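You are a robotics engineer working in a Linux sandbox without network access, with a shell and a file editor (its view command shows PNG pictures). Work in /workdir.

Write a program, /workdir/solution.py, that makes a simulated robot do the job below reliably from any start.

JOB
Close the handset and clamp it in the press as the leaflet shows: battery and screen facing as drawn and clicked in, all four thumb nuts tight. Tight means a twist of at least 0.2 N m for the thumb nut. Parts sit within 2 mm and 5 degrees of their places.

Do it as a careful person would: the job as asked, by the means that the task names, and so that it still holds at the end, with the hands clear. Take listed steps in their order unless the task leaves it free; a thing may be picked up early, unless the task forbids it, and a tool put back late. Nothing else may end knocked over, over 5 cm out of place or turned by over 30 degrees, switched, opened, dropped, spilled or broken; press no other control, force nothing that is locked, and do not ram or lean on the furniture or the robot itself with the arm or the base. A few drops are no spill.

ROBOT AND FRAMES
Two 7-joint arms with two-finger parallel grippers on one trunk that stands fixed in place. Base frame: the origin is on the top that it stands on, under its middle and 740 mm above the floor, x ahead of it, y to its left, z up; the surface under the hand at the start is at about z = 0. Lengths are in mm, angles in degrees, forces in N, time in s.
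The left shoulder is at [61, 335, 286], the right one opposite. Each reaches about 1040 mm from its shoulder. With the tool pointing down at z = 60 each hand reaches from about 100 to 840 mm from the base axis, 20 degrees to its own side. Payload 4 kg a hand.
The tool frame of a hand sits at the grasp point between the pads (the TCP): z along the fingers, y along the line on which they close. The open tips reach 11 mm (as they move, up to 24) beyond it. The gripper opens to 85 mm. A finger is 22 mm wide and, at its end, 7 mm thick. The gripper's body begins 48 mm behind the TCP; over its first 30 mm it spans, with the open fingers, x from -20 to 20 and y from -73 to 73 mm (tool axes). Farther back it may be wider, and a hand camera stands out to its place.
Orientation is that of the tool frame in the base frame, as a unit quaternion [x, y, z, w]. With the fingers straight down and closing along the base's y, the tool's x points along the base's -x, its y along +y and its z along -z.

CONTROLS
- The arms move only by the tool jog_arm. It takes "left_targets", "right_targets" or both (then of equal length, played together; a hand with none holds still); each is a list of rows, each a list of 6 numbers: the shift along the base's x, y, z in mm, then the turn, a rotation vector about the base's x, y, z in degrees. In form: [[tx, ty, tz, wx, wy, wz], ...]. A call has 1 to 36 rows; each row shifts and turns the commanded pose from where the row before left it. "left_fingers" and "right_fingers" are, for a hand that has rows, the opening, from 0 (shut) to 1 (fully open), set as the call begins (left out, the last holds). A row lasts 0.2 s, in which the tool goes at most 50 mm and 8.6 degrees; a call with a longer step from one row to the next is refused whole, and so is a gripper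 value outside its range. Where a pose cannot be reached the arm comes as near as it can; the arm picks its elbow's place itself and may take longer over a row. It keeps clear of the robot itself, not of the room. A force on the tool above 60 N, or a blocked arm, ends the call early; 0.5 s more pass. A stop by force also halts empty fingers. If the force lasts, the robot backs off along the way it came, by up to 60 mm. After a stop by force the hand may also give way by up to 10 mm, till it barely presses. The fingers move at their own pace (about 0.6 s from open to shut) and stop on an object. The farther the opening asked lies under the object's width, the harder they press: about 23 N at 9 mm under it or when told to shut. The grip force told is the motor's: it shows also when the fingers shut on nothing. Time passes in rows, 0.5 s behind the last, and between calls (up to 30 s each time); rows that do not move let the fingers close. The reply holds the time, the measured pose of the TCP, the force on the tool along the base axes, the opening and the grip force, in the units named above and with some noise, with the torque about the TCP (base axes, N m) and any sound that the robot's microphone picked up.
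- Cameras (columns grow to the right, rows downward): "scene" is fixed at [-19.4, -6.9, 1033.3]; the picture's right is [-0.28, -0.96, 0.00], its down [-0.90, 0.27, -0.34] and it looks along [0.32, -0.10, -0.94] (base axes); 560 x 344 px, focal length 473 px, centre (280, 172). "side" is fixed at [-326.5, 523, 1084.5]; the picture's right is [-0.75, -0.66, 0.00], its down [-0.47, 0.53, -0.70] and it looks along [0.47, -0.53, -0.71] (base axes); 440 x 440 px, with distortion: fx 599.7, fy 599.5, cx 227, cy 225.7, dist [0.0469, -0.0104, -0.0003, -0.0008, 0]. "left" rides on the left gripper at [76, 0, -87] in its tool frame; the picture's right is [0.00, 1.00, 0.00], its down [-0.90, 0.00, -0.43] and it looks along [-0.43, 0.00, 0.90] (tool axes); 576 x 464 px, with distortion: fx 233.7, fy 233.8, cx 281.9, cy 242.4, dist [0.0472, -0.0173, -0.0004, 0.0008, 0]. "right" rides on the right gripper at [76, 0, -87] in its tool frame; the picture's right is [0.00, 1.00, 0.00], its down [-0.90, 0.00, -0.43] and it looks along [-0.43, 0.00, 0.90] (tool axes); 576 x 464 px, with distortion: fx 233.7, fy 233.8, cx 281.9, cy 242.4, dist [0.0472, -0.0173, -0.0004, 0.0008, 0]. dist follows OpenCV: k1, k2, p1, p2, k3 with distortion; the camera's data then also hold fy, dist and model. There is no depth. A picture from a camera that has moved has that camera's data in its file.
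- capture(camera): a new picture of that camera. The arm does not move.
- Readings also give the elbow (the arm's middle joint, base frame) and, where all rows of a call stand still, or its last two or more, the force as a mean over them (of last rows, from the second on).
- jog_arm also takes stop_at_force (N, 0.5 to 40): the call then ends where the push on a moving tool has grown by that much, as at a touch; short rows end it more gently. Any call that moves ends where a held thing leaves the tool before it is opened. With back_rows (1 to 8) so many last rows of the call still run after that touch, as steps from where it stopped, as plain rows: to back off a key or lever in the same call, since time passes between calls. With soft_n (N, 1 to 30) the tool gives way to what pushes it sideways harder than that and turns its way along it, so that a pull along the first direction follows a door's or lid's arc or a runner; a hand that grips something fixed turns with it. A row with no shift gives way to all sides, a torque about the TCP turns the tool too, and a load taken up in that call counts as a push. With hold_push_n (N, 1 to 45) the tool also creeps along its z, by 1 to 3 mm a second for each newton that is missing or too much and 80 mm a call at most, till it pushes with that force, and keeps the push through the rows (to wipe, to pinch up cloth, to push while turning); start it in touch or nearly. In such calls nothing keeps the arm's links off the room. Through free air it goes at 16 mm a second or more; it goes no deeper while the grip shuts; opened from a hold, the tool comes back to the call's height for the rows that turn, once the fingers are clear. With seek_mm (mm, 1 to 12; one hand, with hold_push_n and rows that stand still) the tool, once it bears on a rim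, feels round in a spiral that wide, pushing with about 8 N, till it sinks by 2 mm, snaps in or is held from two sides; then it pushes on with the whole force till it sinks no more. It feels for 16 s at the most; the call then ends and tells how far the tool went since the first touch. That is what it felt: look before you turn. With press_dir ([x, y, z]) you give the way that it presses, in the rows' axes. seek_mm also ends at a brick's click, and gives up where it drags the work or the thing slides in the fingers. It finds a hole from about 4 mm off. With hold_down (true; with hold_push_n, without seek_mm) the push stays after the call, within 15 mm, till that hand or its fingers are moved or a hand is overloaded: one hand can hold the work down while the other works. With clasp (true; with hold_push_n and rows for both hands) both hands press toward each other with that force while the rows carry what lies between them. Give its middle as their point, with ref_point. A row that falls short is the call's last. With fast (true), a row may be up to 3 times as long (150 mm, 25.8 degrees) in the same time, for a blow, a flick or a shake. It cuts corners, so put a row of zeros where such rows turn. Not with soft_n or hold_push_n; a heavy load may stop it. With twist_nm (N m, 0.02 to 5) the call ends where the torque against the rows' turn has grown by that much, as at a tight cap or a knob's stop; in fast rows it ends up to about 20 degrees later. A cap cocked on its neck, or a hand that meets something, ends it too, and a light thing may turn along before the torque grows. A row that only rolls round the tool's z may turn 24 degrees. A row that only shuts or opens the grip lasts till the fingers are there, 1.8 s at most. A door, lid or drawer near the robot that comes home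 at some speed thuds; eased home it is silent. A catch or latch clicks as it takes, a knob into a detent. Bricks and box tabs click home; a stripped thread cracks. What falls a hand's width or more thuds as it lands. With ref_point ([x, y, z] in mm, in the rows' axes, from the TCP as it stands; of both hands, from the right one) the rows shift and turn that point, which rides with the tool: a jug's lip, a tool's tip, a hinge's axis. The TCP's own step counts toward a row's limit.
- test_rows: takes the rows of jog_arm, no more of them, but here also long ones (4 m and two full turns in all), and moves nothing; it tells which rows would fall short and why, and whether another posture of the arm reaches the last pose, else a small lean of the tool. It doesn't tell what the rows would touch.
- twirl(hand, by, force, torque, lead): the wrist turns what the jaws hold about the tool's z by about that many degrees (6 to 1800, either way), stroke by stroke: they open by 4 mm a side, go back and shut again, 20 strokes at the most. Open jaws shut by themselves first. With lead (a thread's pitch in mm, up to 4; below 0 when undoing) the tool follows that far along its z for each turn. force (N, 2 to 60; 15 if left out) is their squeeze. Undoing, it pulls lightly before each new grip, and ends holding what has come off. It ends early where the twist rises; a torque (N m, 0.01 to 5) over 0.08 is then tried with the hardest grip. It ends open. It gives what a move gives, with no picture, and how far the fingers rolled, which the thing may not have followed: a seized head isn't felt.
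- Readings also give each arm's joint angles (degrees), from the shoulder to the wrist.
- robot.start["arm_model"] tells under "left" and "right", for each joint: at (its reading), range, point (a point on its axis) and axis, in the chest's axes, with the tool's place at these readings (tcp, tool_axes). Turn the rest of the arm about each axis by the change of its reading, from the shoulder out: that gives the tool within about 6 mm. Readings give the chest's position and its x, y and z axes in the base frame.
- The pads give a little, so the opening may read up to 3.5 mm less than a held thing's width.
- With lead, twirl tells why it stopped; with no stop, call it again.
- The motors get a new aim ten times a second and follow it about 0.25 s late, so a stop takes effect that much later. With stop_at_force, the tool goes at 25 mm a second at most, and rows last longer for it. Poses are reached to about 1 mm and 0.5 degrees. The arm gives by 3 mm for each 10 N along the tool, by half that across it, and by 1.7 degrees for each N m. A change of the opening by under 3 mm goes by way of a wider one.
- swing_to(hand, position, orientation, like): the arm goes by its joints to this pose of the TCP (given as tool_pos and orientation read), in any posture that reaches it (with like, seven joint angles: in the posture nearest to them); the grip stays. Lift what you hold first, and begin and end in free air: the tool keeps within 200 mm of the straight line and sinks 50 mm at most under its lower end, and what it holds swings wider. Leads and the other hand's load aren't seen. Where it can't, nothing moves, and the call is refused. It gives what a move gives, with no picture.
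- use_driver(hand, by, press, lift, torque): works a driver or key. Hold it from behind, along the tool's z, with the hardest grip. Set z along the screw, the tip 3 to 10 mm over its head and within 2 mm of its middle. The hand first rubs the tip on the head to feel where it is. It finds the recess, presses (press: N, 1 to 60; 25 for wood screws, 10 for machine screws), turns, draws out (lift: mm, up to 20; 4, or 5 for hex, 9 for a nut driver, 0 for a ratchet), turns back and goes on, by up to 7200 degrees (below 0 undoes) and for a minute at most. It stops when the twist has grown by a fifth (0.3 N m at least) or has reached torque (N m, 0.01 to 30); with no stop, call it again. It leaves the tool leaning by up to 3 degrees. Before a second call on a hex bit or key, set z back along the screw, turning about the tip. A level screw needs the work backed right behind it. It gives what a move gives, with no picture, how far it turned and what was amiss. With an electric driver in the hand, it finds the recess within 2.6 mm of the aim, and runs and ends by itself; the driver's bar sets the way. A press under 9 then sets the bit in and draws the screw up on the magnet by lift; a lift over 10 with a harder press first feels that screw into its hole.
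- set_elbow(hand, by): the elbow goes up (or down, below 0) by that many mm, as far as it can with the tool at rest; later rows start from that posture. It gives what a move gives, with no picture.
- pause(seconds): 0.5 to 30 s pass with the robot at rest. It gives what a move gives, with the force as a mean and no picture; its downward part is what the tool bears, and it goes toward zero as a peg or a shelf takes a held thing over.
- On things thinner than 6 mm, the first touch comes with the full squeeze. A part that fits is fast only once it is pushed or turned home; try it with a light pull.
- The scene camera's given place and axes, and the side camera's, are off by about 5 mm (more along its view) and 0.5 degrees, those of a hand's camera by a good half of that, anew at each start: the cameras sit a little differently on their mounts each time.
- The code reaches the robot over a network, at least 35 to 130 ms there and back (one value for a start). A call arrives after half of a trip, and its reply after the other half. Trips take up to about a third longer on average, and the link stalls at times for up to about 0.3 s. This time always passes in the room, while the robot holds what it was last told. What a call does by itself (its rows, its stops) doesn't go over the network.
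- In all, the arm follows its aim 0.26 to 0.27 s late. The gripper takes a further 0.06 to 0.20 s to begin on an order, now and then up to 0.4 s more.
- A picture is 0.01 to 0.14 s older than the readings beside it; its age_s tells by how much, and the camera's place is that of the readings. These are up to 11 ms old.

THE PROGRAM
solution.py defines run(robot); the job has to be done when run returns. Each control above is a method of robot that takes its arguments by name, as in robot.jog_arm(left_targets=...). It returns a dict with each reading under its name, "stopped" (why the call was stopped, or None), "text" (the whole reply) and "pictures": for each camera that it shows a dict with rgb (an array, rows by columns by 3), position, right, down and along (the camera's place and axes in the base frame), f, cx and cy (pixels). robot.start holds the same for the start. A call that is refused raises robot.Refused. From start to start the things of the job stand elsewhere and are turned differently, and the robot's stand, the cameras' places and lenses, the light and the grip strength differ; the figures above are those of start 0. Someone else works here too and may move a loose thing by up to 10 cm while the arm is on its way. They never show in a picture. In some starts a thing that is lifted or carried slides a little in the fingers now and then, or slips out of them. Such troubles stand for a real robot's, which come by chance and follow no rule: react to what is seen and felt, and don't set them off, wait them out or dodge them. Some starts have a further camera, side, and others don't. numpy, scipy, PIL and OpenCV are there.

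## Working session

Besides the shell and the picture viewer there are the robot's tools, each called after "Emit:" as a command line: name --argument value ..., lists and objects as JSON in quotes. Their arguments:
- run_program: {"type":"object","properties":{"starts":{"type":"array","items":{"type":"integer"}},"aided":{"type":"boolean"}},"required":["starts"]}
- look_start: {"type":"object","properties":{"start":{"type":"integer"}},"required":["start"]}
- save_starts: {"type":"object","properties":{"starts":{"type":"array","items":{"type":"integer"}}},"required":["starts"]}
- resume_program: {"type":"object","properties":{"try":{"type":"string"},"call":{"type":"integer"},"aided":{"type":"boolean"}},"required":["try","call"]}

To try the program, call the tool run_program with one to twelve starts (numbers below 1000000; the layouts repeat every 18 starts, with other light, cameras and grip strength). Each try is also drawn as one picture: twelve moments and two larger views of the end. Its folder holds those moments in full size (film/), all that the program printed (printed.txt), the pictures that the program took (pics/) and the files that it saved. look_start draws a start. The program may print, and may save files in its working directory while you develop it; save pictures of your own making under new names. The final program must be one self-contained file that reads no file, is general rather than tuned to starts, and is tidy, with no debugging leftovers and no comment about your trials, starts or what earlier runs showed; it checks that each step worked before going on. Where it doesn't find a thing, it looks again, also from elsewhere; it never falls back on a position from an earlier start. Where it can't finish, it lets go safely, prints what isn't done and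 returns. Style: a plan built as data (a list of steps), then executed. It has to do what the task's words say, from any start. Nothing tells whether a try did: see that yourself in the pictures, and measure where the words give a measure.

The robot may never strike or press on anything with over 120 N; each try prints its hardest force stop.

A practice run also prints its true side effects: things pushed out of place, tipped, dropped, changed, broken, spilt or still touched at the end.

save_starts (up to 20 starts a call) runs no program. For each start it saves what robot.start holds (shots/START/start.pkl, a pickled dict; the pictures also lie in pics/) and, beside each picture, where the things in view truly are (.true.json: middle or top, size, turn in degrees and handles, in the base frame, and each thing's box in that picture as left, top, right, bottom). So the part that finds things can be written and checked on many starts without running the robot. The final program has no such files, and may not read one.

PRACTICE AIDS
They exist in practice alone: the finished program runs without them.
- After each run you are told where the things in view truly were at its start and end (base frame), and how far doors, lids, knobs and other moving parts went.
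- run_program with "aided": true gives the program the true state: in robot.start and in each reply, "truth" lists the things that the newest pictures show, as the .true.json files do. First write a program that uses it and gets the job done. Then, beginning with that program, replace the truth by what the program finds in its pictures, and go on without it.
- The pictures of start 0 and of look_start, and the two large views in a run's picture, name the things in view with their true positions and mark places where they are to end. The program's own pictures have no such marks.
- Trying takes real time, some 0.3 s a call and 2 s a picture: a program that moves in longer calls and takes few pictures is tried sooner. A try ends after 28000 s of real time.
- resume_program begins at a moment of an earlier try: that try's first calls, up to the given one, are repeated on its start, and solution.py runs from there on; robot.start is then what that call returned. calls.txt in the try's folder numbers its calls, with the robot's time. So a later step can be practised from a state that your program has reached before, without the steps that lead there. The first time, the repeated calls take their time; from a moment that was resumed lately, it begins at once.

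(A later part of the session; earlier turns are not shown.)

```bash
cd /workdir/dev; sed -n 1,300p d_job.py
```

```text
# ---------------------------------------------------------------- finding and handling

LOOSE = (BLUE_PAD, HANDSET, BATTERY, SCREEN, RED_PAD, PLATE, NUT, SLEEVE)
TOUR = [(-170, -300), (-170, -150), (-170, 0), (-120, 150), (-20, 290), (40, 150), (40, -150), (40, -300)]
ROUNDS = [  # where to look from, about the base: x, y, the hand's height and its twist
    [(*offset, 230, 0) for offset in TOUR],
    [(*offset, 170, 55) for offset in TOUR],
    [(*offset, 170, -55) for offset in TOUR] + [(0, 0, 170, twist) for twist in (-80, 0, 80)]]
MOUNT_PLAY = (4, 4, 6, 0.5, 0.5, 0.5)
GRIP_FORCE = 18         # N


class Worker:
    """The right arm, its camera, and what it knows of the bench."""

    def __init__(self, robot):
        self.robot, self.arm, self.idle, self.mount = robot, Arm(robot, "right"), Arm(robot, "left"), Mount()
        self.fixtures = TRUNK + [column(arm.chain.shoulder, 94, 340) for arm in (self.arm, self.idle)]
        self.base = None
        self.seated = {}        # the parts on the press, by their places in the plan
        self.loose = []         # the parts that lie about
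        self.doubts = []        # where a close look did not bear out what was seen from afar
        self.stands = {}        # for each flat shape, its pose on the stand where it was found
        self.spots = []         # the other parts at the poses where they stood before they were taken
        self.fallen = set()     # the shapes of which one has fallen or been pushed about
        self.held = None        # the part in the fingers, at the pose where it was taken
        self.grip = None        # the tool's pose in that part's frame
        self.squeeze = 6        # how far under a part's width the fingers are told to close
        self.begin_step()

    def begin_step(self):
        self.setbacks, self.arm.snapped = 0, False
        self.tried = []         # the tool's poses in the grips tried so far
        self.fell_at = None     # where a part slipped out of the fingers

    @property
    def things(self):
        parts = [self.base, *self.seated.values(), *self.loose] if self.base else []
        return self.fixtures + [solid for part in parts for solid in part.solids()]

    @property
    def solids(self):
        return self.things + [Solid(raised(pose, -pose[2, 3]), (0.84 * shape.size[0], 0.77 * shape.width, 2 * STAND_TOP))
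                              for shape, pose in self.stands.items()]

    @property
    def deck(self):
        """The height of the base's top face."""
        return self.base.position[2] + BASE.size[2] / 2

    @property
    def stack(self):
        """The height of the top of what lies between the guides."""
        return max([part.top for part in self.seated.values() if not part.shape.bore], default=self.deck)

    @property
    def in_hand(self):
        """The held part at its present pose."""
        return Part(self.held.shape, self.arm.pose @ inverse(self.grip))

    @property
    def in_doubt(self):
        """Whether a setback may have left the step's part in its place all the same."""
        return self.setbacks > 0 and not self.held

    @property
    def load(self):
        return apply(inverse(self.grip), hull_points(self.held.shape)) if self.held else ()

    @property
    def span(self):
        return self.held.shape.span(self.grip)

    def ranked(self, options, retreat=raised):
        return ranked(options, self.arm.chain, self.solids, retreat)

    def go(self, pose, gap=None):
        self.arm.travel(pose, self.solids, gap, self.load)

    def look(self, at_load=False):
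        self.arm.call("pause", seconds=0.5)
        picture = self.arm.listen(self.robot.capture(camera="right"))["pictures"]["right"]
        return View(picture, self.arm.pose, self.arm.gap, self.mount, () if at_load else self.load)

    def look_at(self, point, height, twist=0, beyond=0):
        """A list with a picture from above the point; it is empty if the hand cannot get there."""
        options = []
        for heading, offset in itertools.product(range(0, 360, 15), (-45, 0, 50, 100, 150)):
            tool = pointing((*point[:2], height), heading) @ frame((offset, 0, 0))
            options.append(Option(abs(offset - beyond) / 10 + abs(self.arm.chain.twist(tool) - twist) / 8, tool))
        option = next(self.ranked(options), None)
        with contextlib.suppress(Setback):
            if option:
                self.go(option.tool, None if self.held else 85)
                return [self.look()]
        return []

    def look_round(self, point, height, twists=(65, 0, -65)):
        """Pictures of a point from several sides."""
        return [view for twist in twists for view in self.look_at(point, height, twist, -45)]

    def make_room(self):
        """Take the left hand out of the way, and the right one into its working posture."""
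        aside = self.idle.chain.shoulder + (240, 225, 45)
        heading = azimuth(self.idle.chain.wrist(pointing(aside, 0))) + self.idle.chain.twist(self.idle.pose)
        self.idle.move(pointing(aside, heading))
        self.arm.swing(pointing(self.arm.chain.shoulder + (260, -120, -35), -25))

    def find_press(self):
        """Find the base, and correct the camera's mount by looking at it from all round."""
        for twist, y in itertools.product((0, 50, -50), (-450, -150, 130)):
            views = self.look_at((300, y), 250, twist)
            if views and (pose := base_in(views[0])) is not None:
                break
        else:
            raise Setback("the press is not to be seen")
        centre, error = pose[:3, 3], self.mount.error
        views = self.look_at(centre, 190, 0, -45) or views
        self.note_press(fit(BASE, pose, views, (10, 10, 0, 0, 0, 5), (8, 5, 3)))
        views += self.look_round(centre, 105, (100, 0, -100))
        pose = fit(BASE, self.base.pose, views, (5, 5, 0, 0, 0, 2), (12, 8, 5, 3), MOUNT_PLAY)
        views += self.look_at(centre + (-60, 190, 0), 230) + self.look_at(centre + (0, -190, 0), 230)
        self.note_press(fit(BASE, pose, views, (5, 5, 0, 0, 0, 2), (5, 3, 2, 1.5, 1.5), MOUNT_PLAY), views)
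        if sum(support(BASE, self.base.pose, view) > 0.4 for view in views) < 3:
            self.mount.error = error
            raise Setback("the pictures of the press do not agree")

    def note_press(self, pose, views=()):
        """Take this as the base's pose; what sits on it goes along."""
        for part in self.seated.values():
            part.pose = pose @ inverse(self.base.pose) @ part.pose
        self.base = Part(BASE, pose, views=list(views))

    def check_press(self):
        """Make sure that the base still stands where it was found; else find it anew."""
        def stands(view):
            pose = fit(BASE, known, [view], (3, 3, 0, 0, 0, 2), (3, 2, 1.5))
            return support(BASE, pose, view, 0.4) > 0.4 and norm(step_to(known, pose)[:3]) < 2.5

        known = self.base.pose
        if not stands(self.look()) and not any(map(stands, self.look_at(known[:3, 3], 190, 0, -45))):
            self.find_press()

    def chance(self, shape, point, anywhere=False):
        """How likely it is that a loose part of this shape lies at this point, from 0 to 1."""
        ahead, aside = point[:2] - self.base.position[:2]
        taken = [solid for solid in (self.fixtures if anywhere else self.things) if slope(solid.pose) < 20]
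        twins = [part.position for part in self.seated.values() if part.shape is shape and shape.bore]
        right, left = (-400, 390) if anywhere else (-330, 200 if shape.bore else 400)
        if (point[0] < -60 or ahead > 175 or not right < aside < left
                or any(solid.distance(np.r_[point[:2], solid.pose[2, 3]]) < 3 for solid in taken)
                or any(norm(point[:2] - other[:2]) < 14 for other in twins)):
            return 0
        return 0.7 ** sum(norm(point[:2] - other[:2]) < 14 for other in self.doubts)

    def survey(self, views=(), needed=None):
        """Find the loose parts. While one is unsure, look again, lower and from other sides.

        The needed shape is looked for on top of other things as well, in the end or after a fall.
        """
        views, have = list(views), [part.shape for part in [*self.seated.values(), self.held] if part]
        if self.fell_at is not None:
            views += self.look_round(self.fell_at, 130)
        self.loose, unsure = [], [shape for shape in LOOSE if have.count(shape) < shape.count]
        for stations in ROUNDS:
            for x, y, height, twist in stations + [(0, 0, 230, 0)] * (not views) if unsure else []:
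                views += self.look_at(self.base.position[:2] + (x, y), height, twist)
            for shape in list(unsure):
                fallen = shape is needed and (stations is ROUNDS[-1] or shape in self.fallen)
                levels = (0, 5, STAND_TOP, self.deck, self.deck + GUIDE_TOP, self.stack) if fallen else LOOKS[shape].levels
                wanted, chance = shape.count - have.count(shape), functools.partial(self.chance, shape, anywhere=fallen)
                self.loose = [part for part in self.loose if part.shape is not shape]
                found = find(shape, views, wanted, chance, levels, fallen)
                self.loose += found
                if sum(part.sure for part in found) == wanted:
                    unsure.remove(shape)
        for part in self.loose:
            if part.shape.flat and part.shape not in self.fallen and abs(part.bottom - STAND_TOP) < 1:
                self.stands.setdefault(part.shape, levelled(part.pose))

    def search_near(self, shape, seat, views):
        """A list with the part that these pictures show about this seat, in any attitude, if there is one."""
        def chance(point):
            return norm(point[:2] - seat[:2, 3]) < 30 and self.chance(shape, point, anywhere=True) > 0

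        return find(shape, views, 1, chance, [Part(shape, seat).bottom], fallen=True)

    def confirm(self, part):
        """Measure a loose part from close by."""
        shape, view = part.shape, self.look()
        levels = [level for level in LOOKS[shape].levels if abs(level - part.bottom) > 1] + [part.bottom]
        pose = measure(shape, part.pose, part.views + [view], levels).pose
        edge_on = shape.flat and abs(pose[:3, 2] @ view.tool[:3, 2]) < 0.5
        if not edge_on:
            play = (3, 3, 0, 0, 0, 0 if shape.bore and not part.lying else 3)
            pose = fit(shape, pose, [view], play, (3, 2, 1.5), axes=frame(pose[:3, 3]))
        if not edge_on and score(shape, pose, view) < 0.25 or pose[:3, 2] @ part.pose[:3, 2] < 0.9:
            self.doubts.append(part.position)
            raise Setback(f"the {shape.name} is not where it was seen")
        part.pose = pose

    def reach(self, tool, bite):
        """Bring the open fingers down round a part, as far as what it lies on lets them go."""
        self.arm.move(eased(tool, 25))
        short = self.arm.touch(tool, 6)
        if self.arm.reply["stopped"] or self.arm.bears:
            tool = eased(tool, max(short, 0))
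            if short > bite - 0.8:
                raise Setback("the fingers met something on their way down")
        self.arm.settle(tool)

    def grasp(self, part, grip, bite):
        tool, span = part.pose @ grip, part.shape.span(grip)
        self.reach(tool, bite)
        miss = apply(inverse(tool), self.arm.pose[:3, 3]) * [1, 0, 1]       # the fingers centre it along y
        self.arm.fingers(span - self.squeeze)
        if abs(self.arm.gap - span) > 3:
            self.fallen.add(part.shape)
            raise Setback(f"the fingers did not get hold of the {part.shape.name}")
        self.held, self.grip = part, grip @ frame(miss)
        if part.shape.askew(grip) < 90:
            self.squeeze = np.clip(self.squeeze * GRIP_FORCE / max(self.arm.read("grasp_force"), 1), 5.5, 9)

    def repeats(self, tool):
        """How often a grip much like this one has been tried."""
        return sum(norm(tool[:3, 3] - old[:3, 3]) < 10 and abs(tool[:3, 1] @ old[:3, 1]) > 0.93 for old in self.tried)

    def pick(self, shape, suits):
        """Take up a loose part, if possible by a grip that suits what comes next."""
        if not any(part.shape is shape for part in self.loose):
            self.survey(needed=shape)
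        parts = [part for part in self.loose if part.shape is shape]
        options = [option._replace(cost=option.cost + 60 * self.repeats(option.tool))
                   for part in parts for option in grips(part)]
        suited = self.ranked([each for each in options if self.repeats(each.tool) < 2 and shape.askew(each.grip) <= 55],
                             coming)
        suited = (option for option in suited if suits(option.grip))
        for option in itertools.chain(itertools.islice(suited, 8), itertools.islice(self.ranked(options, coming), 8)):
            if self.arm.way(backed(option.tool, HOVER), self.solids, option.gap):
                break
        else:
            self.doubts += [part.position for part in parts]
            raise Setback(f"no {shape.name} is to be seen within reach")
        self.tried.append(option.tool)
        part, grip = option.part, option.grip
        if len(part.views) < 2 or slope(part.pose) > 1:
            part.views += self.look_round(apply(part.pose, 50 * shape.flat * UP), 110, (60, -60))
        self.go(backed(option.tool, HOVER), option.gap)
        self.confirm(part)
        self.grasp(part, grip, option.bite)
        self.loose.remove(part)
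        if not shape.flat and slope(part.pose) < 1 and part.bottom < 7:
            self.spots.append(part)
        self.arm.move(raised(self.arm.pose, HOVER))

    def check_grip(self):
        if self.arm.gap < self.span - 3:
            raise Setback(f"the fingers do not hold the {self.held.shape.name}")

    def gauge(self):
        """Measure how the part lies in the fingers; it may have slid."""
        self.check_grip()
        shape, view = self.held.shape, self.look(at_load=True)
        pinch = backed(view.tool, 5 - tip_depth(shape.width))
        play = (2, 0.2, 0.5, 0.2, 1, 0.2) if shape.bore else (3, 0.3, 1.5, 0.5, 3, 0.5)
        pose = fit(shape, view.tool @ inverse(self.grip), [view], play, axes=pinch)
        if support(shape, pose, view, 0.3) > 0.3:
            self.grip = inverse(pose) @ view.tool

    def placements(self, shape, grip, seats):
        """Yield the ways to put a part held by this grip on the seats, best first."""
        options = []
        for (cost, seat), end, angle in itertools.product(seats, shape.ends, range(0, 360, shape.period)):
            pose = seat @ spin(angle) @ end
            tool = pose @ grip
            if tool[2, 2] < -0.5:
                options.append(Option(cost + 150 * abs(tool[2, 1]), tool, min(85, shape.span(grip) + 8), Part(shape, pose)))
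        return self.ranked(options)

    def bring(self, shape, seats, entry, most=55):
        """Fetch a part and hold it over one of the seats, each (cost, pose), its underside at the entry's height.

        The tool may lean at most so far. Returns the tool's pose for the part on that seat.
        """
        def suits(grip):
            return shape.askew(grip) <= most and next(self.placements(shape, grip, seats), None)

        for _ in range(5):
            if not self.held:
                self.pick(shape, suits)
            if option := suits(self.grip):
                self.go(raised(option.tool, HOVER - 5))
                self.gauge()
                if shape.askew(self.grip) <= most:
                    tool = option.part.pose @ self.grip
                    over = raised(tool, max(entry - option.part.bottom, self.stack + 3 - tips_level(tool, shape.width)))
                    self.arm.move(over)
                    self.arm.settle(over)
                    return tool
            self.set_aside(suits)
```

```bash
cd /workdir/dev; sed -n 301,600p d_job.py
```

```text
        raise Setback(f"no grip brings the {shape.name} to its place")

    def lower(self, height, force=7, stride=3):
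        """Go straight down until something bears. Returns how far above this height the tool is then."""
        self.arm.touch(raised(self.arm.pose, height - 4 - self.arm.pose[2, 3]), force, stride)
        return self.arm.pose[2, 3] - height

    def seek(self):
        """Press lightly and feel round for the way in."""
        self.arm.jog(np.zeros((3, 6)), hold_push_n=5, seek_mm=4, press_dir=[0, 0, -1])

    def let_go(self):
        """Open the fingers and lift the hand."""
        self.check_grip()
        self.arm.fingers(self.span + 8)
        self.held = None
        self.arm.move(eased(self.arm.pose, HOVER))

    def free_seats(self, shape):
        """Poses in which to put a part down, best first.

        A round one may also lie, or stand on its head. A flat one may be set on an edge, to tip onto its stand.
        """
        if shape.flat:
            places = [(pose, STAND_TOP) for owner, pose in self.stands.items() if owner is shape or owner is BLUE_PAD]
            rests = [spin(yaw) @ frame((0, 7 * np.sign(tilt), 0), (tilt, 0, 0))
                     for tilt in (0, 35, -35, 45, -45, 55, -55) for yaw in (0, 180)]
        else:
            places = [(frame(spot.position) if shape.bore else spot.pose, spot.bottom) for spot in self.spots
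                      if shape.bore and self.chance(shape, spot.position) or spot.shape is shape is PLATE]
            rests = [np.eye(4), *[spin(yaw) @ frame(turn=(0, 90, 0)) for yaw in range(0, 360, 30)], FLIP]
        seats = [(Part(shape, pose @ rest), level) for rest in rests[:1 if shape is PLATE else None] for pose, level in places]
        return [raised(part.pose, level - part.bottom) for part, level in seats]

    def set_aside(self, suits=lambda grip: True):
        """Put the held part down where a grip that suits can take it, else one nearer to that, else anywhere."""
        def leads_to(option, test):
            regrips = itertools.islice(self.ranked(grips(option.part), coming), 3)
            return any(test(regrip.grip) for regrip in regrips)

        shape = self.held.shape
        options = [option for seat in self.free_seats(shape) + [self.held.pose]
                   for option in itertools.islice(self.placements(shape, self.grip, [(0, seat)]), 1)
                   if not shape.bore or tips_level(option.tool, self.span) > option.part.bottom - 4.5]
        tests = (suits, lambda grip: shape.askew(grip) < 50) if shape.bore else ()
        option = next(itertools.chain((each for test in tests for each in options if leads_to(each, test)), options), None)
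        if option is None:
            raise Setback(f"there is no free spot for the {shape.name}")
        self.go(raised(option.tool, HOVER))
        self.arm.move(raised(option.tool, 14 if shape.bore else 22))
        if self.lower(option.tool[2, 3] - 8, 4) > (16 if shape.bore else 24):
            raise Setback(f"the {shape.name} did not come to rest where it should")
        self.let_go()
        self.fallen.add(shape)
        self.loose += self.search_near(shape, option.part.pose, self.look_round(option.part.position, 110))

    def inspect(self, shape, seat, slack=2):
        """The part on this seat, as pictures place it, or None if it isn't seen there, give or take the slack.

        After a setback it may lie there in any way, which only pictures from several sides can tell.
        """
        views, level = [], Part(shape, seat).bottom
        for twists in ((), (60,), (-60,)) if not self.setbacks else [(60, -60, 0)]:
            views += self.look_round(seat[:3, 3], level + 75, twists) or [self.look()]
            parts = self.search_near(shape, seat, views) if self.setbacks else []
            parts = parts or [measure(shape, seat, views, [level])] * (not self.setbacks or shape.flat)
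            if slack > 5 and not self.setbacks:
                parts += find(shape, views, 1, lambda point: norm(point[:2] - seat[:2, 3]) < 30, [level + 3])
            for part in sorted(parts, key=lambda part: part.score)[-1:]:
                errors = [step_to(seat @ spin(angle), part.pose) for angle in range(0, 360, shape.period)]
                error = min(errors, key=lambda error: abs(error[5]) + norm(error[3:5])) * [1, 1, 1, 1, 1, not shape.bore]
                if (part.score > 0.7 * LOOKS[shape].least and norm(error[:2]) < slack
                        and abs(error[2]) < 1 + slack / 2 + (not self.setbacks) and norm(error[3:]) < 2 + slack):
                    return Part(shape, moved(seat, error * [1, 1, 0, 0, 0, 1]))
        return None

    def recover(self):
        """Get the hand clear and forget where the loose parts were. At every other setback, start afresh."""
        self.setbacks += 1
        self.arm.call("pause", seconds=1)
        if self.held and self.arm.gap < self.span - 3:
            self.fallen.add(self.held.shape)
            self.held, self.fell_at = None, self.arm.pose[:3, 3]
        if not self.held:
            self.arm.fingers(self.arm.gap + 10)
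        if self.arm.pose[2, 3] < 130 and self.arm.touch(eased(self.arm.pose, HOVER), 10) > 20 and self.held:
            self.let_go()
        if self.held and self.setbacks % 2 == 0:
            self.set_aside()
        self.loose = [] if not self.held else self.loose
        if self.base and not self.held:
            self.check_press()

    def withdraw(self):
        """Put down what is held, and take the hand away from the work."""
        with contextlib.suppress(Setback):
            if self.held:
                self.set_aside()
        with contextlib.suppress(Setback):
            self.go(pointing(self.arm.chain.shoulder + (240, -220, -20), -40))


# ---------------------------------------------------------------- the steps

def prepare(worker, step):
    worker.make_room()
    worker.find_press()
    worker.survey(worker.base.views)


def seat_of(worker, step):
    parts = [worker.base, *worker.seated.values()]
    return next(part.pose for part in parts if part.shape is step.on) @ frame(step.place)


def lay(worker, step, slack=2):
    """Lower a flat part between the guides, or the plate over the studs, till it or the fingertips bear."""
    shape, seat = step.shape, seat_of(worker, step)
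    part = worker.in_doubt and worker.inspect(shape, seat, slack if worker.setbacks < 3 else 2)
    if not part:
        entry = worker.deck + 3 + (STUD_TOP if shape is PLATE else GUIDE_TOP)
        tool = raised(worker.bring(shape, [(0, raised(seat, 12))], entry), -12)
        proud = max(0, worker.stack - tips_level(tool, shape.width))
        short = worker.lower(tool[2, 3])
        for _ in range(2):
            if short > proud + 1.5:
                worker.seek()
                short = worker.lower(tool[2, 3])
        if not -2.5 < short < proud + 2.5:
            raise Setback(f"the {shape.name} did not go down into its place")
        worker.let_go()
        part = worker.inspect(shape, seat, slack)
    if not part:
        raise Setback(f"the {shape.name} is not seen in its place")
    worker.seated[step.place] = part


def click_in(worker, step):
    """Lay a part on the handset, slide and rub it till it clicks, and press on both its ends."""
    arm, seat, (length, _, thickness) = worker.arm, seat_of(worker, step), step.shape.size
    worker.seated.pop(step.place, None)
    lay(worker, step, slack=14)
    part, heading = worker.seated[step.place], azimuth(arm.pose[:3, 0])
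    for along in (0, 0.3 * length, -0.3 * length):
        tool = pointing(apply(part.pose, (along, 0, thickness / 2 + tip_depth(0))), heading)
        arm.move(raised(tool, 12), gap=0)
        worker.lower(tool[2, 3] - 3, force=10, stride=1.5)
        for radius in (1.5, 2.5, 3.5):
            if not arm.snapped and arm.pose[2, 3] > tool[2, 3] + 0.4:
                circle = np.diff(np.r_[[(0, 0, 0)], ring(radius, 0), [(radius, 0, 0), (0, 0, 0)]], axis=0)
                arm.jog(np.r_[[step_to(part.pose, seat) / 4] * 4, np.c_[circle, 0 * circle]], hold_push_n=6)
                part.pose = seat
        proud = arm.pose[2, 3] - tool[2, 3]
        arm.move(raised(arm.pose, 12))
    arm.move(raised(tool, HOVER))
    if proud > (1.2 if arm.snapped else 0.4) or not arm.snapped and worker.setbacks < 3:
        raise Setback(f"the {step.shape.name} did not click in")


def over_stud(worker, part):
    """Take the open fingers to above a part on its stud. Returns the grip to take it by."""
    gap = part.shape.width + 10
    options = [option._replace(gap=gap) for option in grips(part, 5) if option.gap > gap]
    option = next(worker.ranked(options, coming), None)
    if option is None:
        raise Setback(f"the {part.shape.name} is out of reach")
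    worker.go(backed(option.tool, HOVER), gap)
    return option


def feels_sleeve(worker, seat):
    """Whether the fingers, closing round a stud, find a sleeve on it."""
    option = over_stud(worker, Part(SLEEVE, raised(seat, 8)))
    worker.reach(option.tool, option.bite)
    worker.arm.fingers(SLEEVE.width - 5)
    found = worker.arm.gap > SLEEVE.width - 2.5
    worker.arm.fingers(SLEEVE.width + 8)
    worker.arm.move(backed(option.tool, HOVER))
    return found


def slip_on(worker, step):
    """Slide a sleeve down a stud. Where the fingers have no room, it slides the last bit by itself."""
    seat, tip = seat_of(worker, step), worker.deck + STUD_TOP
    if not (worker.in_doubt and feels_sleeve(worker, seat)):
        height = worker.bring(SLEEVE, [(0, seat), (20, raised(seat, 16))], tip + 3)[2, 3]
        if worker.lower(height, force=4) > 3:
            worker.seek()
        if worker.in_hand.bottom > tip - 9:
            raise Setback("the sleeve did not go onto its stud")
        worker.let_go()
    worker.seated[step.place] = Part(SLEEVE, seat)
    worker.check_press()


def start_nut(worker, step):
    """Set a nut on a stud's tip and turn it until it withstands a light pull."""
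    arm, seat, tip = worker.arm, seat_of(worker, step), worker.deck + STUD_TOP
    seat[2, 3] = tip - 1 + NUT.size[2] / 2
    if nut := worker.in_doubt and worker.inspect(NUT, seat, 3):
        option = over_stud(worker, nut)
        worker.grasp(nut, option.grip, option.bite)
    else:
        worker.lower(worker.bring(NUT, [(0, seat)], tip + 3, most=6)[2, 3] - 2, force=4)
    worker.seek()
    arm.jog(np.tile(np.r_[0, 0, 0, 15 * arm.pose[:3, 2]], (6, 1)), hold_push_n=3)
    if arm.touch(raised(arm.pose, 5), 4, stride=0.7) < 2.5:
        raise Setback("the nut did not take the thread")
    worker.let_go()
    worker.seated[step.place] = Part(NUT, seat)


def screw_down(worker, step):
    """Turn a nut until it bears on the plate with the step's torque."""
    if step.place not in worker.seated:
        start_nut(worker, step)
    arm, nut, seat = worker.arm, worker.seated[step.place], seat_of(worker, step)
    option = over_stud(worker, nut)
    worker.reach(option.tool, option.bite)
    tight = False
    for _ in range(5):
        if not tight:
            arm.call("twirl", hand="right", by=1080, lead=PITCH, torque=step.torque)
            tight = "rose to the torque" in arm.reply["text"]
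            nut.pose[2, 3] = max(seat[2, 3], nut.pose[2, 3] - PITCH * abs(arm.reply["fingers rolled"]) / 360)
    arm.move(backed(arm.pose, HOVER))
    if not tight or nut.position[2] - seat[2, 3] > 1.5:
        raise Setback("the nut did not come tight on the plate")


# ---------------------------------------------------------------- the plan

@dataclass(frozen=True)
class Step:
    title: str
    action: Callable
    shape: Shape = BASE
    on: Shape = BASE
    place: tuple = ()       # the part's middle in the frame of what it goes on
    torque: float = 0       # N m


PLAN = [
    Step("find the press and the parts", prepare),
    Step("lay the blue pad on the base", lay, BLUE_PAD, BASE, (0, 0, 10)),
    Step("lay the open handset on the pad", lay, HANDSET, BASE, (0, 0, 15.5)),
    Step("click the battery in", click_in, BATTERY, HANDSET, (-3.8, -7.8, -0.1)),
    Step("click the screen in", click_in, SCREEN, HANDSET, (0, 0, 4.1)),
    Step("lay the red pad on the screen", lay, RED_PAD, BASE, (0, 0, 24)),
    *[Step(f"put sleeve {number} on its stud", slip_on, SLEEVE, BASE, (*stud, 17.5))
      for number, stud in enumerate(STUDS, 1)],
    Step("lay the clear plate on", lay, PLATE, BASE, (0, 0, 31)),
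    *[Step(f"{verb} nut {number}", screw_down, NUT, BASE, (*stud, 42.5), torque)
      for verb, torque in (("screw on", 0.08), ("tighten", 0.3)) for number, stud in enumerate(STUDS, 1)],
]
ATTEMPTS = 8


def carry_out(worker, step):
    worker.begin_step()
    while worker.setbacks < ATTEMPTS:
        try:
            step.action(worker, step)
            return True
        except Setback as setback:
            print(f"{step.title}: {setback}")
            with contextlib.suppress(Setback):
                worker.recover()
    return False


def run(robot):
    worker = Worker(robot)
    to_do = list(PLAN)
    while to_do and carry_out(worker, to_do[0]):
        to_do.pop(0)
    worker.withdraw()
    print("Not done: " + "; ".join(step.title for step in to_do) if to_do else "The handset is closed and clamped.")
```

```bash
cd /workdir/dev; cat dbg.py; echo ------; cat spy.py; echo ------; cat truth.py; echo ------; cat drop.py; echo -----; cat mkres.py; echo -----; cat lg.sh; echo ----; cat vw.py; echo ----; cat p11.py
```

```text
# ---- debugging hooks (development only)
import pickle, time, traceback
np.set_printoptions(precision=1, suppress=True, linewidth=220)
_log = None
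def log(*a):
    global _log
    _log = _log or open('log.txt', 'w', buffering=1); _log.write(' '.join(map(str, a)) + '\n')
class Spy:
    def __init__(s, robot, quiet=False):
        s.r = robot; s.start = robot.start; s.Refused = robot.Refused; s.last = robot.start; s.n = 0; s.k = 0; s.quiet = quiet; s.t0 = time.time(); s.tag = ''; s.truth = None; s.worker = None
        pickle.dump({k: v for k, v in robot.start.items()}, open('start.pkl', 'wb'))
    def __getattr__(s, name):
        def f(**kw):
            r = getattr(s.r, name)(**kw); s.n += 1
            if name == 'capture':
                p = dict(r['pictures'][kw['camera']]); p['jpg'] = cv2.imencode('.png', np.array(p.pop('rgb'))[:, :, ::-1])[1]
                p['read'] = {k: v for k, v in s.last.items() if k.startswith(('right', 'clock'))}; p['truth'] = r.get('truth'); p['tag'] = s.tag; s.truth = r.get('truth'); p['state'] = s.worker and s.dump(s.worker)
                pickle.dump(p, open('v%03d.pkl' % s.k, 'wb')); log('  #%d capture v%03d %s' % (s.n, s.k, s.tag)); s.k += 1
            elif 'clock' in r:
                if name == 'twirl' and not hasattr(Spy, 'told'): Spy.told = 1; log('KEYS', [k for k in r if not k.startswith(('left', 'right'))])
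                s.last = r; h = 'left' if 'left_targets' in kw or kw.get('hand') == 'left' else 'right'
                P = np.eye(4); P[:3, :3] = Rotation.from_quat(r[h + '_orientation']).as_matrix(); t = tipping(-P[:3, 2])
                extra = [x[:110] for x in r['text'].split('\n') if not x.startswith(('left', 'right', 'clock', 'chest'))]
                opts = {k: (len(v) if k.endswith('targets') else round(v * 85) if k.endswith('fingers') else v) for k, v in kw.items() if k not in ('hand', 'position', 'orientation', 'like')}
                if not s.quiet: log('  #%d %s %s t%.0f/%.0f %s h%.1f tilt%.1f gap%.1f F%s Tz%.2f J%s %s' % (s.n, name[:5], ' '.join('%s=%s' % (k.replace('right_', '')[:4], v) for k, v in opts.items()), r['clock'], time.time() - s.t0, r[h + '_tool_pos'], azimuth((frame(turn=-t) @ P)[:3, 0]), norm(t), r[h + '_finger_gap'], np.round(r[h + '_contact_force']).astype(int), r[h + '_ft_torque'][2], str(np.round(r[h + '_joint angles']).astype(int)) + ' E' + str(np.round(r[h + '_elbow']).astype(int)), ' | '.join(extra)))
            else: log('  #%d %s %s' % (s.n, name, r['text'][:200]))
            return r
        return f
------


# ---- development wrappers: log every step and compare with the truth
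_run = run
def _truth(shape, point):
    T = [p for p in true_parts(SPY.truth or []) if p.shape is shape]
    return min(T, key=lambda p: norm(p.position - point)) if T else None
def _cmp(shape, pose):
    t = _truth(shape, pose[:3, 3])
    if t is None: return 'at %s slope %.1f' % (pose[:3, 3], slope(pose))
    if shape is PLATE: t.pose[2, 3] += 0
    return 'at %s slope %.1f err %s yaw %.1f ttilt %d' % (pose[:3, 3], slope(pose), pose[:3, 3] - t.position, 0 if shape.bore else (azimuth(pose[:3, 0]) - azimuth(t.pose[:3, 0]) + shape.period / 2) % shape.period - shape.period / 2, t.tilt)
def _wrap(name, after=None):
    f = getattr(Worker, name)
    def g(w, *a, **k):
        old = SPY.tag; SPY.tag = name + ' ' + ' '.join(getattr(x, 'shape', x).name for x in a + (w.held,) if isinstance(x, (Shape, Part))); SPY.worker = w
        before = None if w.grip is None else w.grip.copy(); t = time.process_time()
        try: r = f(w, *a, **k)
        except Setback as e: log('SETBACK in', name, e); raise
        finally: SPY.tag = old
        if after: log('@', name, after(w, a, r, before), 'cpu %.1f' % (time.process_time() - t))
        return r
    setattr(Worker, name, g)
_wrap('find_press', lambda w, a, r, b: _cmp(BASE, w.base.pose) + ' mount %s sup %s' % (step_to(np.eye(4), w.mount.error), [round(float(support(BASE, w.base.pose, v)), 2) for v in w.base.views]))
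_wrap('survey', lambda w, a, r, b: '\n' + '\n'.join('@    %s %s slope %.0f score %.2f n%d' % (p.shape.name, p.position, slope(p.pose), p.score, len(p.views)) for p in w.loose))
_wrap('confirm', lambda w, a, r, b: a[0].shape.name + ' ' + _cmp(a[0].shape, a[0].pose))
_wrap('gauge', lambda w, a, r, b: w.held.shape.name + ' change %s ' % step_to(inverse(b), inverse(w.grip)) + _cmp(w.held.shape, w.arm.pose @ inverse(w.grip)))
_wrap('inspect', lambda w, a, r, b: a[0].name + (' off %s ' % step_to(a[1], r.pose) + _cmp(a[0], r.pose) if r else ' NOT SEEN'))
_wrap('lower', lambda w, a, r, b: 'short %.1f' % r)
_wrap('check_press', lambda w, a, r, b: '')
ATTEMPTS = 4
for _n in ('pick', 'bring', 'set_aside', 'recover'): _wrap(_n, lambda w, a, r, b: '')
_measure = measure
def measure(shape, pose, views, levels):
    p = _measure(shape, pose, views, levels)
    if SPY.tag.startswith('inspect'): log('@   measure score %.2f err %s' % (p.score, step_to(pose, p.pose)))
    return p
_carry = carry_out
def carry_out(worker, step):
    log('=== %s  (call %d, t %.0f)' % (step.title, SPY.n, SPY.last['clock'])); SPY.worker = worker
    pickle.dump(dump_state(worker, step), open('state%03d.pkl' % SPY.n, 'wb'))
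    return _carry(worker, step)
def dump_state(w, step=None):
    P = lambda p: p and (p.shape.name, p.pose.copy())
    return dict(step=step and PLAN.index(step), base=P(w.base), seated={k: P(p) for k, p in w.seated.items()}, loose=[P(p) for p in w.loose], spots=[P(p) for p in w.spots], stands={k.name: p for k, p in w.stands.items()}, fallen=[s.name for s in w.fallen], fell_at=w.fell_at, setbacks=w.setbacks, held=P(w.held), grip=w.grip, mount=w.mount.error)
_print = print
def print(*a): log('PRINT', *a); _print('[%d]' % SPY.n, *a)
def run(robot):
    global SPY
    SPY = Spy(robot); SPY.dump = dump_state
    try: _run(SPY)
    except Exception: log(traceback.format_exc()); raise
------
NAMES = {'press base': BASE, 'blue silicone pad': BLUE_PAD, 'open handset': HANDSET, 'long battery': BATTERY, 'new screen': SCREEN, 'red silicone pad': RED_PAD, 'stop sleeve': SLEEVE, 'press plate': PLATE, 'thumb nut': NUT}
def true_parts(things):
    out = []
    for t in things:
        sh = NAMES.get(t['name'])
        if sh is None: continue
        x, y, z = t['centre']; b = t['foot_top_z'][0]; tilt = t.get('tilt', 0)
        if sh.bore and tilt > 60: pose = frame((x, y, z)) @ spin(t['yaw'] + 90) @ frame(turn=(0, 90, 0))
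        elif sh.bore: pose = frame((x, y, b + sh.size[2] / 2 if tilt < 3 else z))
        else: pose = frame((x, y, b + sh.size[2] / 2)) @ spin(t['yaw'] + 90)
        p = Part(sh, pose); p.tilt = tilt; out.append(p)
    return out
------
# ---- development: let go of each part once, somewhere on its way to the press
DROP = __SHAPES__
LAST = __LAST__
ATTEMPTS = 4
del PLAN[LAST:]
_travel = Arm.travel
def travel(arm, goal, solids, gap=None, load=()):
    w = SPY.worker
    if w and w.held and w.held.shape in DROP and w.setbacks == 0 and SPY.tag.startswith('bring'):
        rng = np.random.default_rng(int(abs(arm.pose[:3, 3]).sum() * 1000))
        path = subdivided(arm.pose, arm.way(goal, solids, gap, load), 10)
        k = int(len(path) * min(1, rng.uniform(0.15, 1.1))); k = max(1, min(k, len(path)))
        at = moved(path[k - 1], np.r_[0, 0, 0, rng.normal(0, 6, 2), 0])
        arm.follow(path[:k][3::4] + [at]); width = w.held.shape.width
        arm.follow([path[min(k + 5, len(path) - 1)], path[min(k + 5, len(path) - 1)]], gap=width + 8); arm.fingers(width - 6)
        log('DROPPED', w.held.shape.name, 'at', at[:3, 3] - w.base.position * [1, 1, 0])
        raise Setback('test drop')
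    return _travel(arm, goal, solids, gap, load)
Arm.travel = travel
_check = Worker.check_press
def check_press(w):
    _check(w)
    if w.fell_at is not None and SPY.truth:
        for t in SPY.truth:
            if NAMES.get(t['name']) is STEP.shape and not (STEP.shape.bore and norm(np.array(t['centre'][:2]) - w.fell_at[:2]) > 100 and not t.get('tilt')): log('LANDED', t['name'], np.array(t['centre']) - w.base.position * [1, 1, 0], 'tilt', t.get('tilt'), 'yaw', t['yaw'])
Worker.check_press = check_press
_carry2 = carry_out
def carry_out(worker, step):
    global STEP
    STEP = step
    return _carry2(worker, step)
_print = lambda *a: None
-----
"""mkres.py RUN STATEFILE [experiment.py]: solution.py that goes on from a saved state"""
import sys,pickle,base64,subprocess
sys.path.insert(0,'/workdir/dev')
run,sf=sys.argv[1:3]
st=pickle.load(open(f'/workdir/runs/{run}/start.pkl','rb')); state=pickle.load(open(f'/workdir/runs/{run}/{sf}.pkl','rb')); state=state.get('state',state)
subprocess.run('./mk.sh a_core b_parts c_see d_job dbg truth spy',shell=True,cwd='/workdir/dev')
blob=base64.b64encode(pickle.dumps((st['arm_model'],state))).decode()
open('/workdir/solution.py','a').write(f'''
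import base64
MODEL, STATE = pickle.loads(base64.b64decode("{blob}"))
SH = {{s.name: s for s in (BASE,) + LOOSE}}
def experiment(w):
    for step in PLAN[STATE['step']:{sys.argv[4] if len(sys.argv)>4 else ''}]:
        if not carry_out(w, step): break
    w.withdraw()
def _run(robot):
    robot.start['arm_model'] = MODEL
    w = Worker(robot); robot.worker = w; P = lambda p: p and Part(SH[p[0]], p[1])
    w.base, w.seated, w.loose = P(STATE['base']), {{k: P(p) for k, p in STATE['seated'].items()}}, [P(p) for p in STATE['loose']]
    w.spots, w.held, w.grip, w.mount.error = [P(p) if isinstance(p, tuple) else Part(SLEEVE, frame(p + [0, 0, 9.5])) for p in STATE['spots']], P(STATE['held']), STATE['grip'], STATE['mount']
    experiment(w)
'''+(open(sys.argv[3]).read() if len(sys.argv)>3 and sys.argv[3]!='-' else ''))
-----
#!/bin/bash
# lg.sh run from to : compact log
awk -v a="#$2 " -v b="#$3 " 'index($0,a){f=1} index($0,b){exit} f' /workdir/runs/$1/log.txt | sed -E 's/ J\[[^]]*\] E\[[^]]*\]//; s/stopped in row ([0-9]+) \(right hand\): the force on the tool changed.*/STOP\1/; s/the right tool went since the first touch/went/; s/ cpu [0-9.]+$//; s/jog_a targ=/j/; s/ Tz-?[0-9.]+//' | grep -v "pause\|^@ pick\|^@ bring" | cut -c1-${4:-170}
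----
from ds import *
SH={s.name:s for s in (BASE,BLUE_PAD,HANDSET,BATTERY,SCREEN,RED_PAD,SLEEVE,PLATE,NUT)}
def rv(run,k):
    f=glob.glob(f'/workdir/runs/{run}/v{k:03d}.pkl')[0]; p=pic(f); m=Mount(); m.error=p['state']['mount']
    v=View(p,tool_of(p),p['read']['right_finger_gap'],m); v.tag=p['tag']; v.truth=p['truth']; v.state=p['state']; return v
def crop(v,point,half=110,k=3,items=()):
    im=draw(v,list(items),k,None,False); c=np.clip((v.project(np.array(point,float))*k).astype(int),half*k,np.array(im.shape[1::-1])-half*k)
    return im[c[1]-half*k:c[1]+half*k,c[0]-half*k:c[0]+half*k].copy()
exec(compile(open('/workdir/dev/d_job.py').read(),'/workdir/dev/d_job.py','exec'),globals())
class Fake:
    Refused=ValueError
    def __init__(s,run): s.start=pickle.load(open(f'/workdir/runs/{run}/start.pkl','rb'))
def worker(run,k):
    """worker as it was at picture k"""
    w=Worker(Fake(run)); p=pic(f'/workdir/runs/{run}/v{k:03d}.pkl'); S=p['state']; P=lambda p:p and Part(SH[p[0]],p[1])
    w.base,w.seated,w.loose=P(S['base']),{k:P(p) for k,p in S['seated'].items()},[P(p) for p in S['loose']]
    w.spots,w.held,w.grip,w.mount.error=[P(p) if isinstance(p,tuple) else Part(SLEEVE,frame(p+[0,0,9.5])) for p in S['spots']],P(S['held']),S['grip'],S['mount']; w.arm.reply=p['read']; return w
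def desc(w,T): t=tipping(-T[:3,2]); return '%s h%.0f tilt%.0f tw%.0f J%s'%(T[:3,3].round(),azimuth((frame(turn=-t)@T)[:3,0]),norm(t),w.arm.chain.twist(T),None if (j:=w.arm.chain.solve(T)) is None else j.round())
----
from ds import *
from multiprocessing import Pool
def one(s):
    V=views(s); P=truths(s); out=[]; found=[]; t=time.time()
    st=pickle.load(open(RUNS[s]+'/start.pkl','rb')); fixed=TRUNK+[column(Chain(st,'right').shoulder,94,340)]
    for sh in (BASE,BLUE_PAD,HANDSET,BATTERY,SCREEN,RED_PAD,PLATE,NUT,SLEEVE):
        solids=fixed+[x for p in found for x in p.solids()]
        def vacant(pt): return pt[0]>-25 and all(x.distance(np.r_[pt[:2],x.pose[2,3]])>3 for x in solids if x.pose[2,3]<60 or x is fixed[-1]) and (not found or pt[0]<found[0].position[0]+175 and pt[1]<found[0].position[1]+(200 if sh.bore else 400))
        F=find(sh,V[:9] if sh is not BASE else V[:5],sh.count+1,lambda p:float(vacant(p)),LOOKS[sh].levels)
        if len(F)>sh.count: F[-1].score>0.3 and print(s,'EXTRA',sh.name,F[-1].position,round(F[-1].score,2),round(slope(F[-1].pose)),len(F[-1].views))
        F=F[:sh.count]; found+=F; T=[p for p in P if p.shape is sh]
        for f in F:
            p=min(T,key=lambda p:norm(p.position-f.position)); e=step_to(p.pose,f.pose)
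            hv=[v for v in V[9:] if v.tag.endswith(sh.name) and norm(apply(inverse(v.tool),f.position)[:2])<14]
            h=measure(sh,f.pose,f.views+hv[:1],LOOKS[sh].levels); h.pose=fit(sh,h.pose,hv[:1],(3,3,0,0,0,0 if sh.bore else 3),(3,2,1.5)) if hv else h.pose; eh=step_to(p.pose,h.pose)
            out.append((s,sh.name,e,eh,f.score,len(f.views),p.tilt,slope(f.pose),slope(h.pose),score(sh,h.pose,hv[0]) if hv else -1,f.position))
        if len(F)<len(T): print(s,'MISSING',sh.name,[p.position for p in T if all(norm(p.position-f.position)>10 for f in F)])
    return out,time.time()-t
if __name__=='__main__':
    R=Pool(2).map(one,range(18)); print('time',np.mean([r[1] for r in R])); R=[x for r in R for x in r[0]]
    for n in dict.fromkeys(r[1] for r in R):
        A=[r for r in R if r[1]==n]; good=[r for r in A if norm(r[2][:3])<4 and r[6]<3 and r[7]<1]
        for r in A:
            if not any(r is g for g in good) or (n in('open handset','battery','screen') and abs(r[2][5])>3): print('    ODD',r[0],r[1],r[10],r[2][:3],'score %.2f n%d tilt %d/%.0f/%.0f hover %.2f'%r[4:10])
        E=np.array([r[2] for r in good]); H=np.array([r[3] for r in good]); E[:,5]=(E[:,5]+90)%180-90; H[:,5]=(H[:,5]+90)%180-90; k=[0,1,2,5]
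        print(n,len(good),'survey',E[:,k].mean(0),E[:,k].std(0),'hover',H[:,k].mean(0),H[:,k].std(0),'minscore',np.sort([r[4] for r in good])[:3],np.sort([r[9] for r in good if r[9]>=0])[:4])
```

```bash
cd /workdir/dev; time python p11.py 2>&1 | tail -50
```

```text
1 MISSING sleeve [array([   3. , -433. ,    9.5])]
8 EXTRA sleeve [ 306.22 -392.27    7.2 ] 0.31 90 2
12 EXTRA sleeve [437.26  33.28   7.2 ] 0.3 90 6
14 EXTRA sleeve [207.22  -7.74   7.2 ] 0.34 90 4
time 26.60452307595147
press base 18 survey [0.26 0.17 0.   0.02] [0.36 0.35 0.   0.08] hover [0.25 0.17 0.   0.02] [0.36 0.35 0.   0.07] minscore [0.66 0.67 0.76] []
blue pad 18 survey [-0.12  0.33 -0.   -0.05] [0.39 0.53 0.   0.25] hover [-0.15 -0.02  0.   -0.04] [0.46 0.51 0.   0.24] minscore [0.88 0.91 0.91] [0.87 0.87 0.89 0.89]
open handset 18 survey [ 0.02 -0.01  0.   -0.01] [0.36 0.42 0.   0.3 ] hover [-0.13  0.14  0.   -0.02] [0.44 0.45 0.   0.24] minscore [0.59 0.61 0.63] [0.74 0.83 0.83 0.83]
    ODD 2 battery [353.37 181.11  14.13] [ 0.37  1.11 -1.87] score 0.74 n2 tilt 0/3/0 hover 0.70
    ODD 5 battery [291.91 239.43   7.  ] [-3.09  3.43 -9.  ] score 0.65 n1 tilt 0/0/0 hover 0.72
    ODD 8 battery [335.31 256.12   7.  ] [-0.69  4.12 -9.  ] score 0.64 n1 tilt 0/0/0 hover 0.74
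    ODD 9 battery [270.15 239.09   2.  ] [ -4.85   4.09 -14.  ] score 0.57 n1 tilt 0/0/0 hover 0.70
    ODD 10 battery [352.11 233.71   7.  ] [-0.89  3.71 -9.  ] score 0.62 n1 tilt 0/0/0 hover 0.70
    ODD 12 battery [313.64 246.57   7.  ] [-1.36  3.57 -9.  ] score 0.64 n1 tilt 0/0/0 hover 0.69
    ODD 13 battery [300.25 232.95   7.  ] [-2.75  2.95 -9.  ] score 0.61 n1 tilt 0/0/0 hover 0.70
    ODD 17 battery [337.33 200.93   7.  ] [-0.67  2.93 -9.  ] score 0.51 n1 tilt 0/0/0 hover 0.62
battery 10 survey [ 0.48  0.24 -0.    0.14] [0.57 0.62 0.   0.36] hover [ 0.23 -0.13  0.    0.05] [0.36 0.56 0.   0.31] minscore [0.69 0.72 0.73] [0.66 0.68 0.69 0.69]
screen 18 survey [-0.04  0.23 -0.   -0.09] [0.46 0.5  0.   0.23] hover [-0.06 -0.05  0.   -0.03] [0.54 0.48 0.   0.25] minscore [0.77 0.77 0.79] [0.81 0.82 0.83 0.84]
    ODD 2 red pad [427.02 105.19  15.73] [ 0.02  0.19 -0.77] score 0.97 n2 tilt 0/2/0 hover 0.87
red pad 17 survey [ 0.11  0.24  0.   -0.05] [0.55 0.43 0.   0.24] hover [-0.28  0.08  0.   -0.02] [0.54 0.4  0.   0.25] minscore [0.75 0.75 0.75] [0.85 0.88 0.89 0.9 ]
clear plate 18 survey [ 0.33 -0.    0.    0.01] [0.35 0.48 0.   0.24] hover [0.26 0.22 0.   0.02] [0.65 0.29 0.   0.23] minscore [0.5  0.62 0.68] [0.61 0.62 0.68 0.68]
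    ODD 1 thumb nut [ 364.76 -466.01    7.5 ] [ 0.76 -1.01 -0.5 ] score 0.47 n3 tilt 4/0/0 hover 0.54
    ODD 3 thumb nut [ 264.9  -413.45    9.99] [-0.1   0.55 -0.01] score 0.81 n5 tilt 37/34/36 hover 0.89
    ODD 11 thumb nut [ 202.51 -411.59   10.34] [0.51 0.41 0.34] score 0.66 n5 tilt 26/22/25 hover 0.92
    ODD 12 thumb nut [  79.82 -247.34   12.5 ] [2.82 2.66 5.  ] score 0.39 n2 tilt 0/0/0 hover 0.15
    ODD 17 thumb nut [ 196.26 -187.89    9.14] [-0.74  0.11 -0.86] score 0.73 n7 tilt 24/22/22 hover 0.79
thumb nut 67 survey [-0.12 -0.08  0.    0.  ] [0.62 0.49 0.   0.  ] hover [-0.03  0.03  0.    0.  ] [0.49 0.48 0.   0.  ] minscore [0.31 0.31 0.35] [0.01 0.49 0.54 0.57]
    ODD 0 sleeve [ 192.83 -283.03    7.2 ] [-1.17 -0.03  0.2 ] score 0.46 n5 tilt 90/90/90 hover 0.41
    ODD 7 sleeve [ 391.95 -685.87    9.5 ] [-0.05 -2.87 -5.  ] score 0.55 n1 tilt 0/0/0 hover 0.74
    ODD 9 sleeve [ 431.9  -138.56   15.83] [-0.1  -0.56  1.33] score 0.87 n3 tilt 0/1/1 hover 0.79
    ODD 12 sleeve [ 298.1 -367.9    7.2] [0.1 0.1 0.2] score 0.46 n5 tilt 90/90/90 hover 0.04
sleeve 67 survey [-0.38 -0.12  0.    0.  ] [0.66 0.5  0.   0.  ] hover [-0.39 -0.05  0.02  0.  ] [0.52 0.55 0.15 0.  ] minscore [0.37 0.44 0.51] [0.02 0.59 0.62 0.63]
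real	4m2.930s
user	7m39.999s
sys	0m3.251s
```

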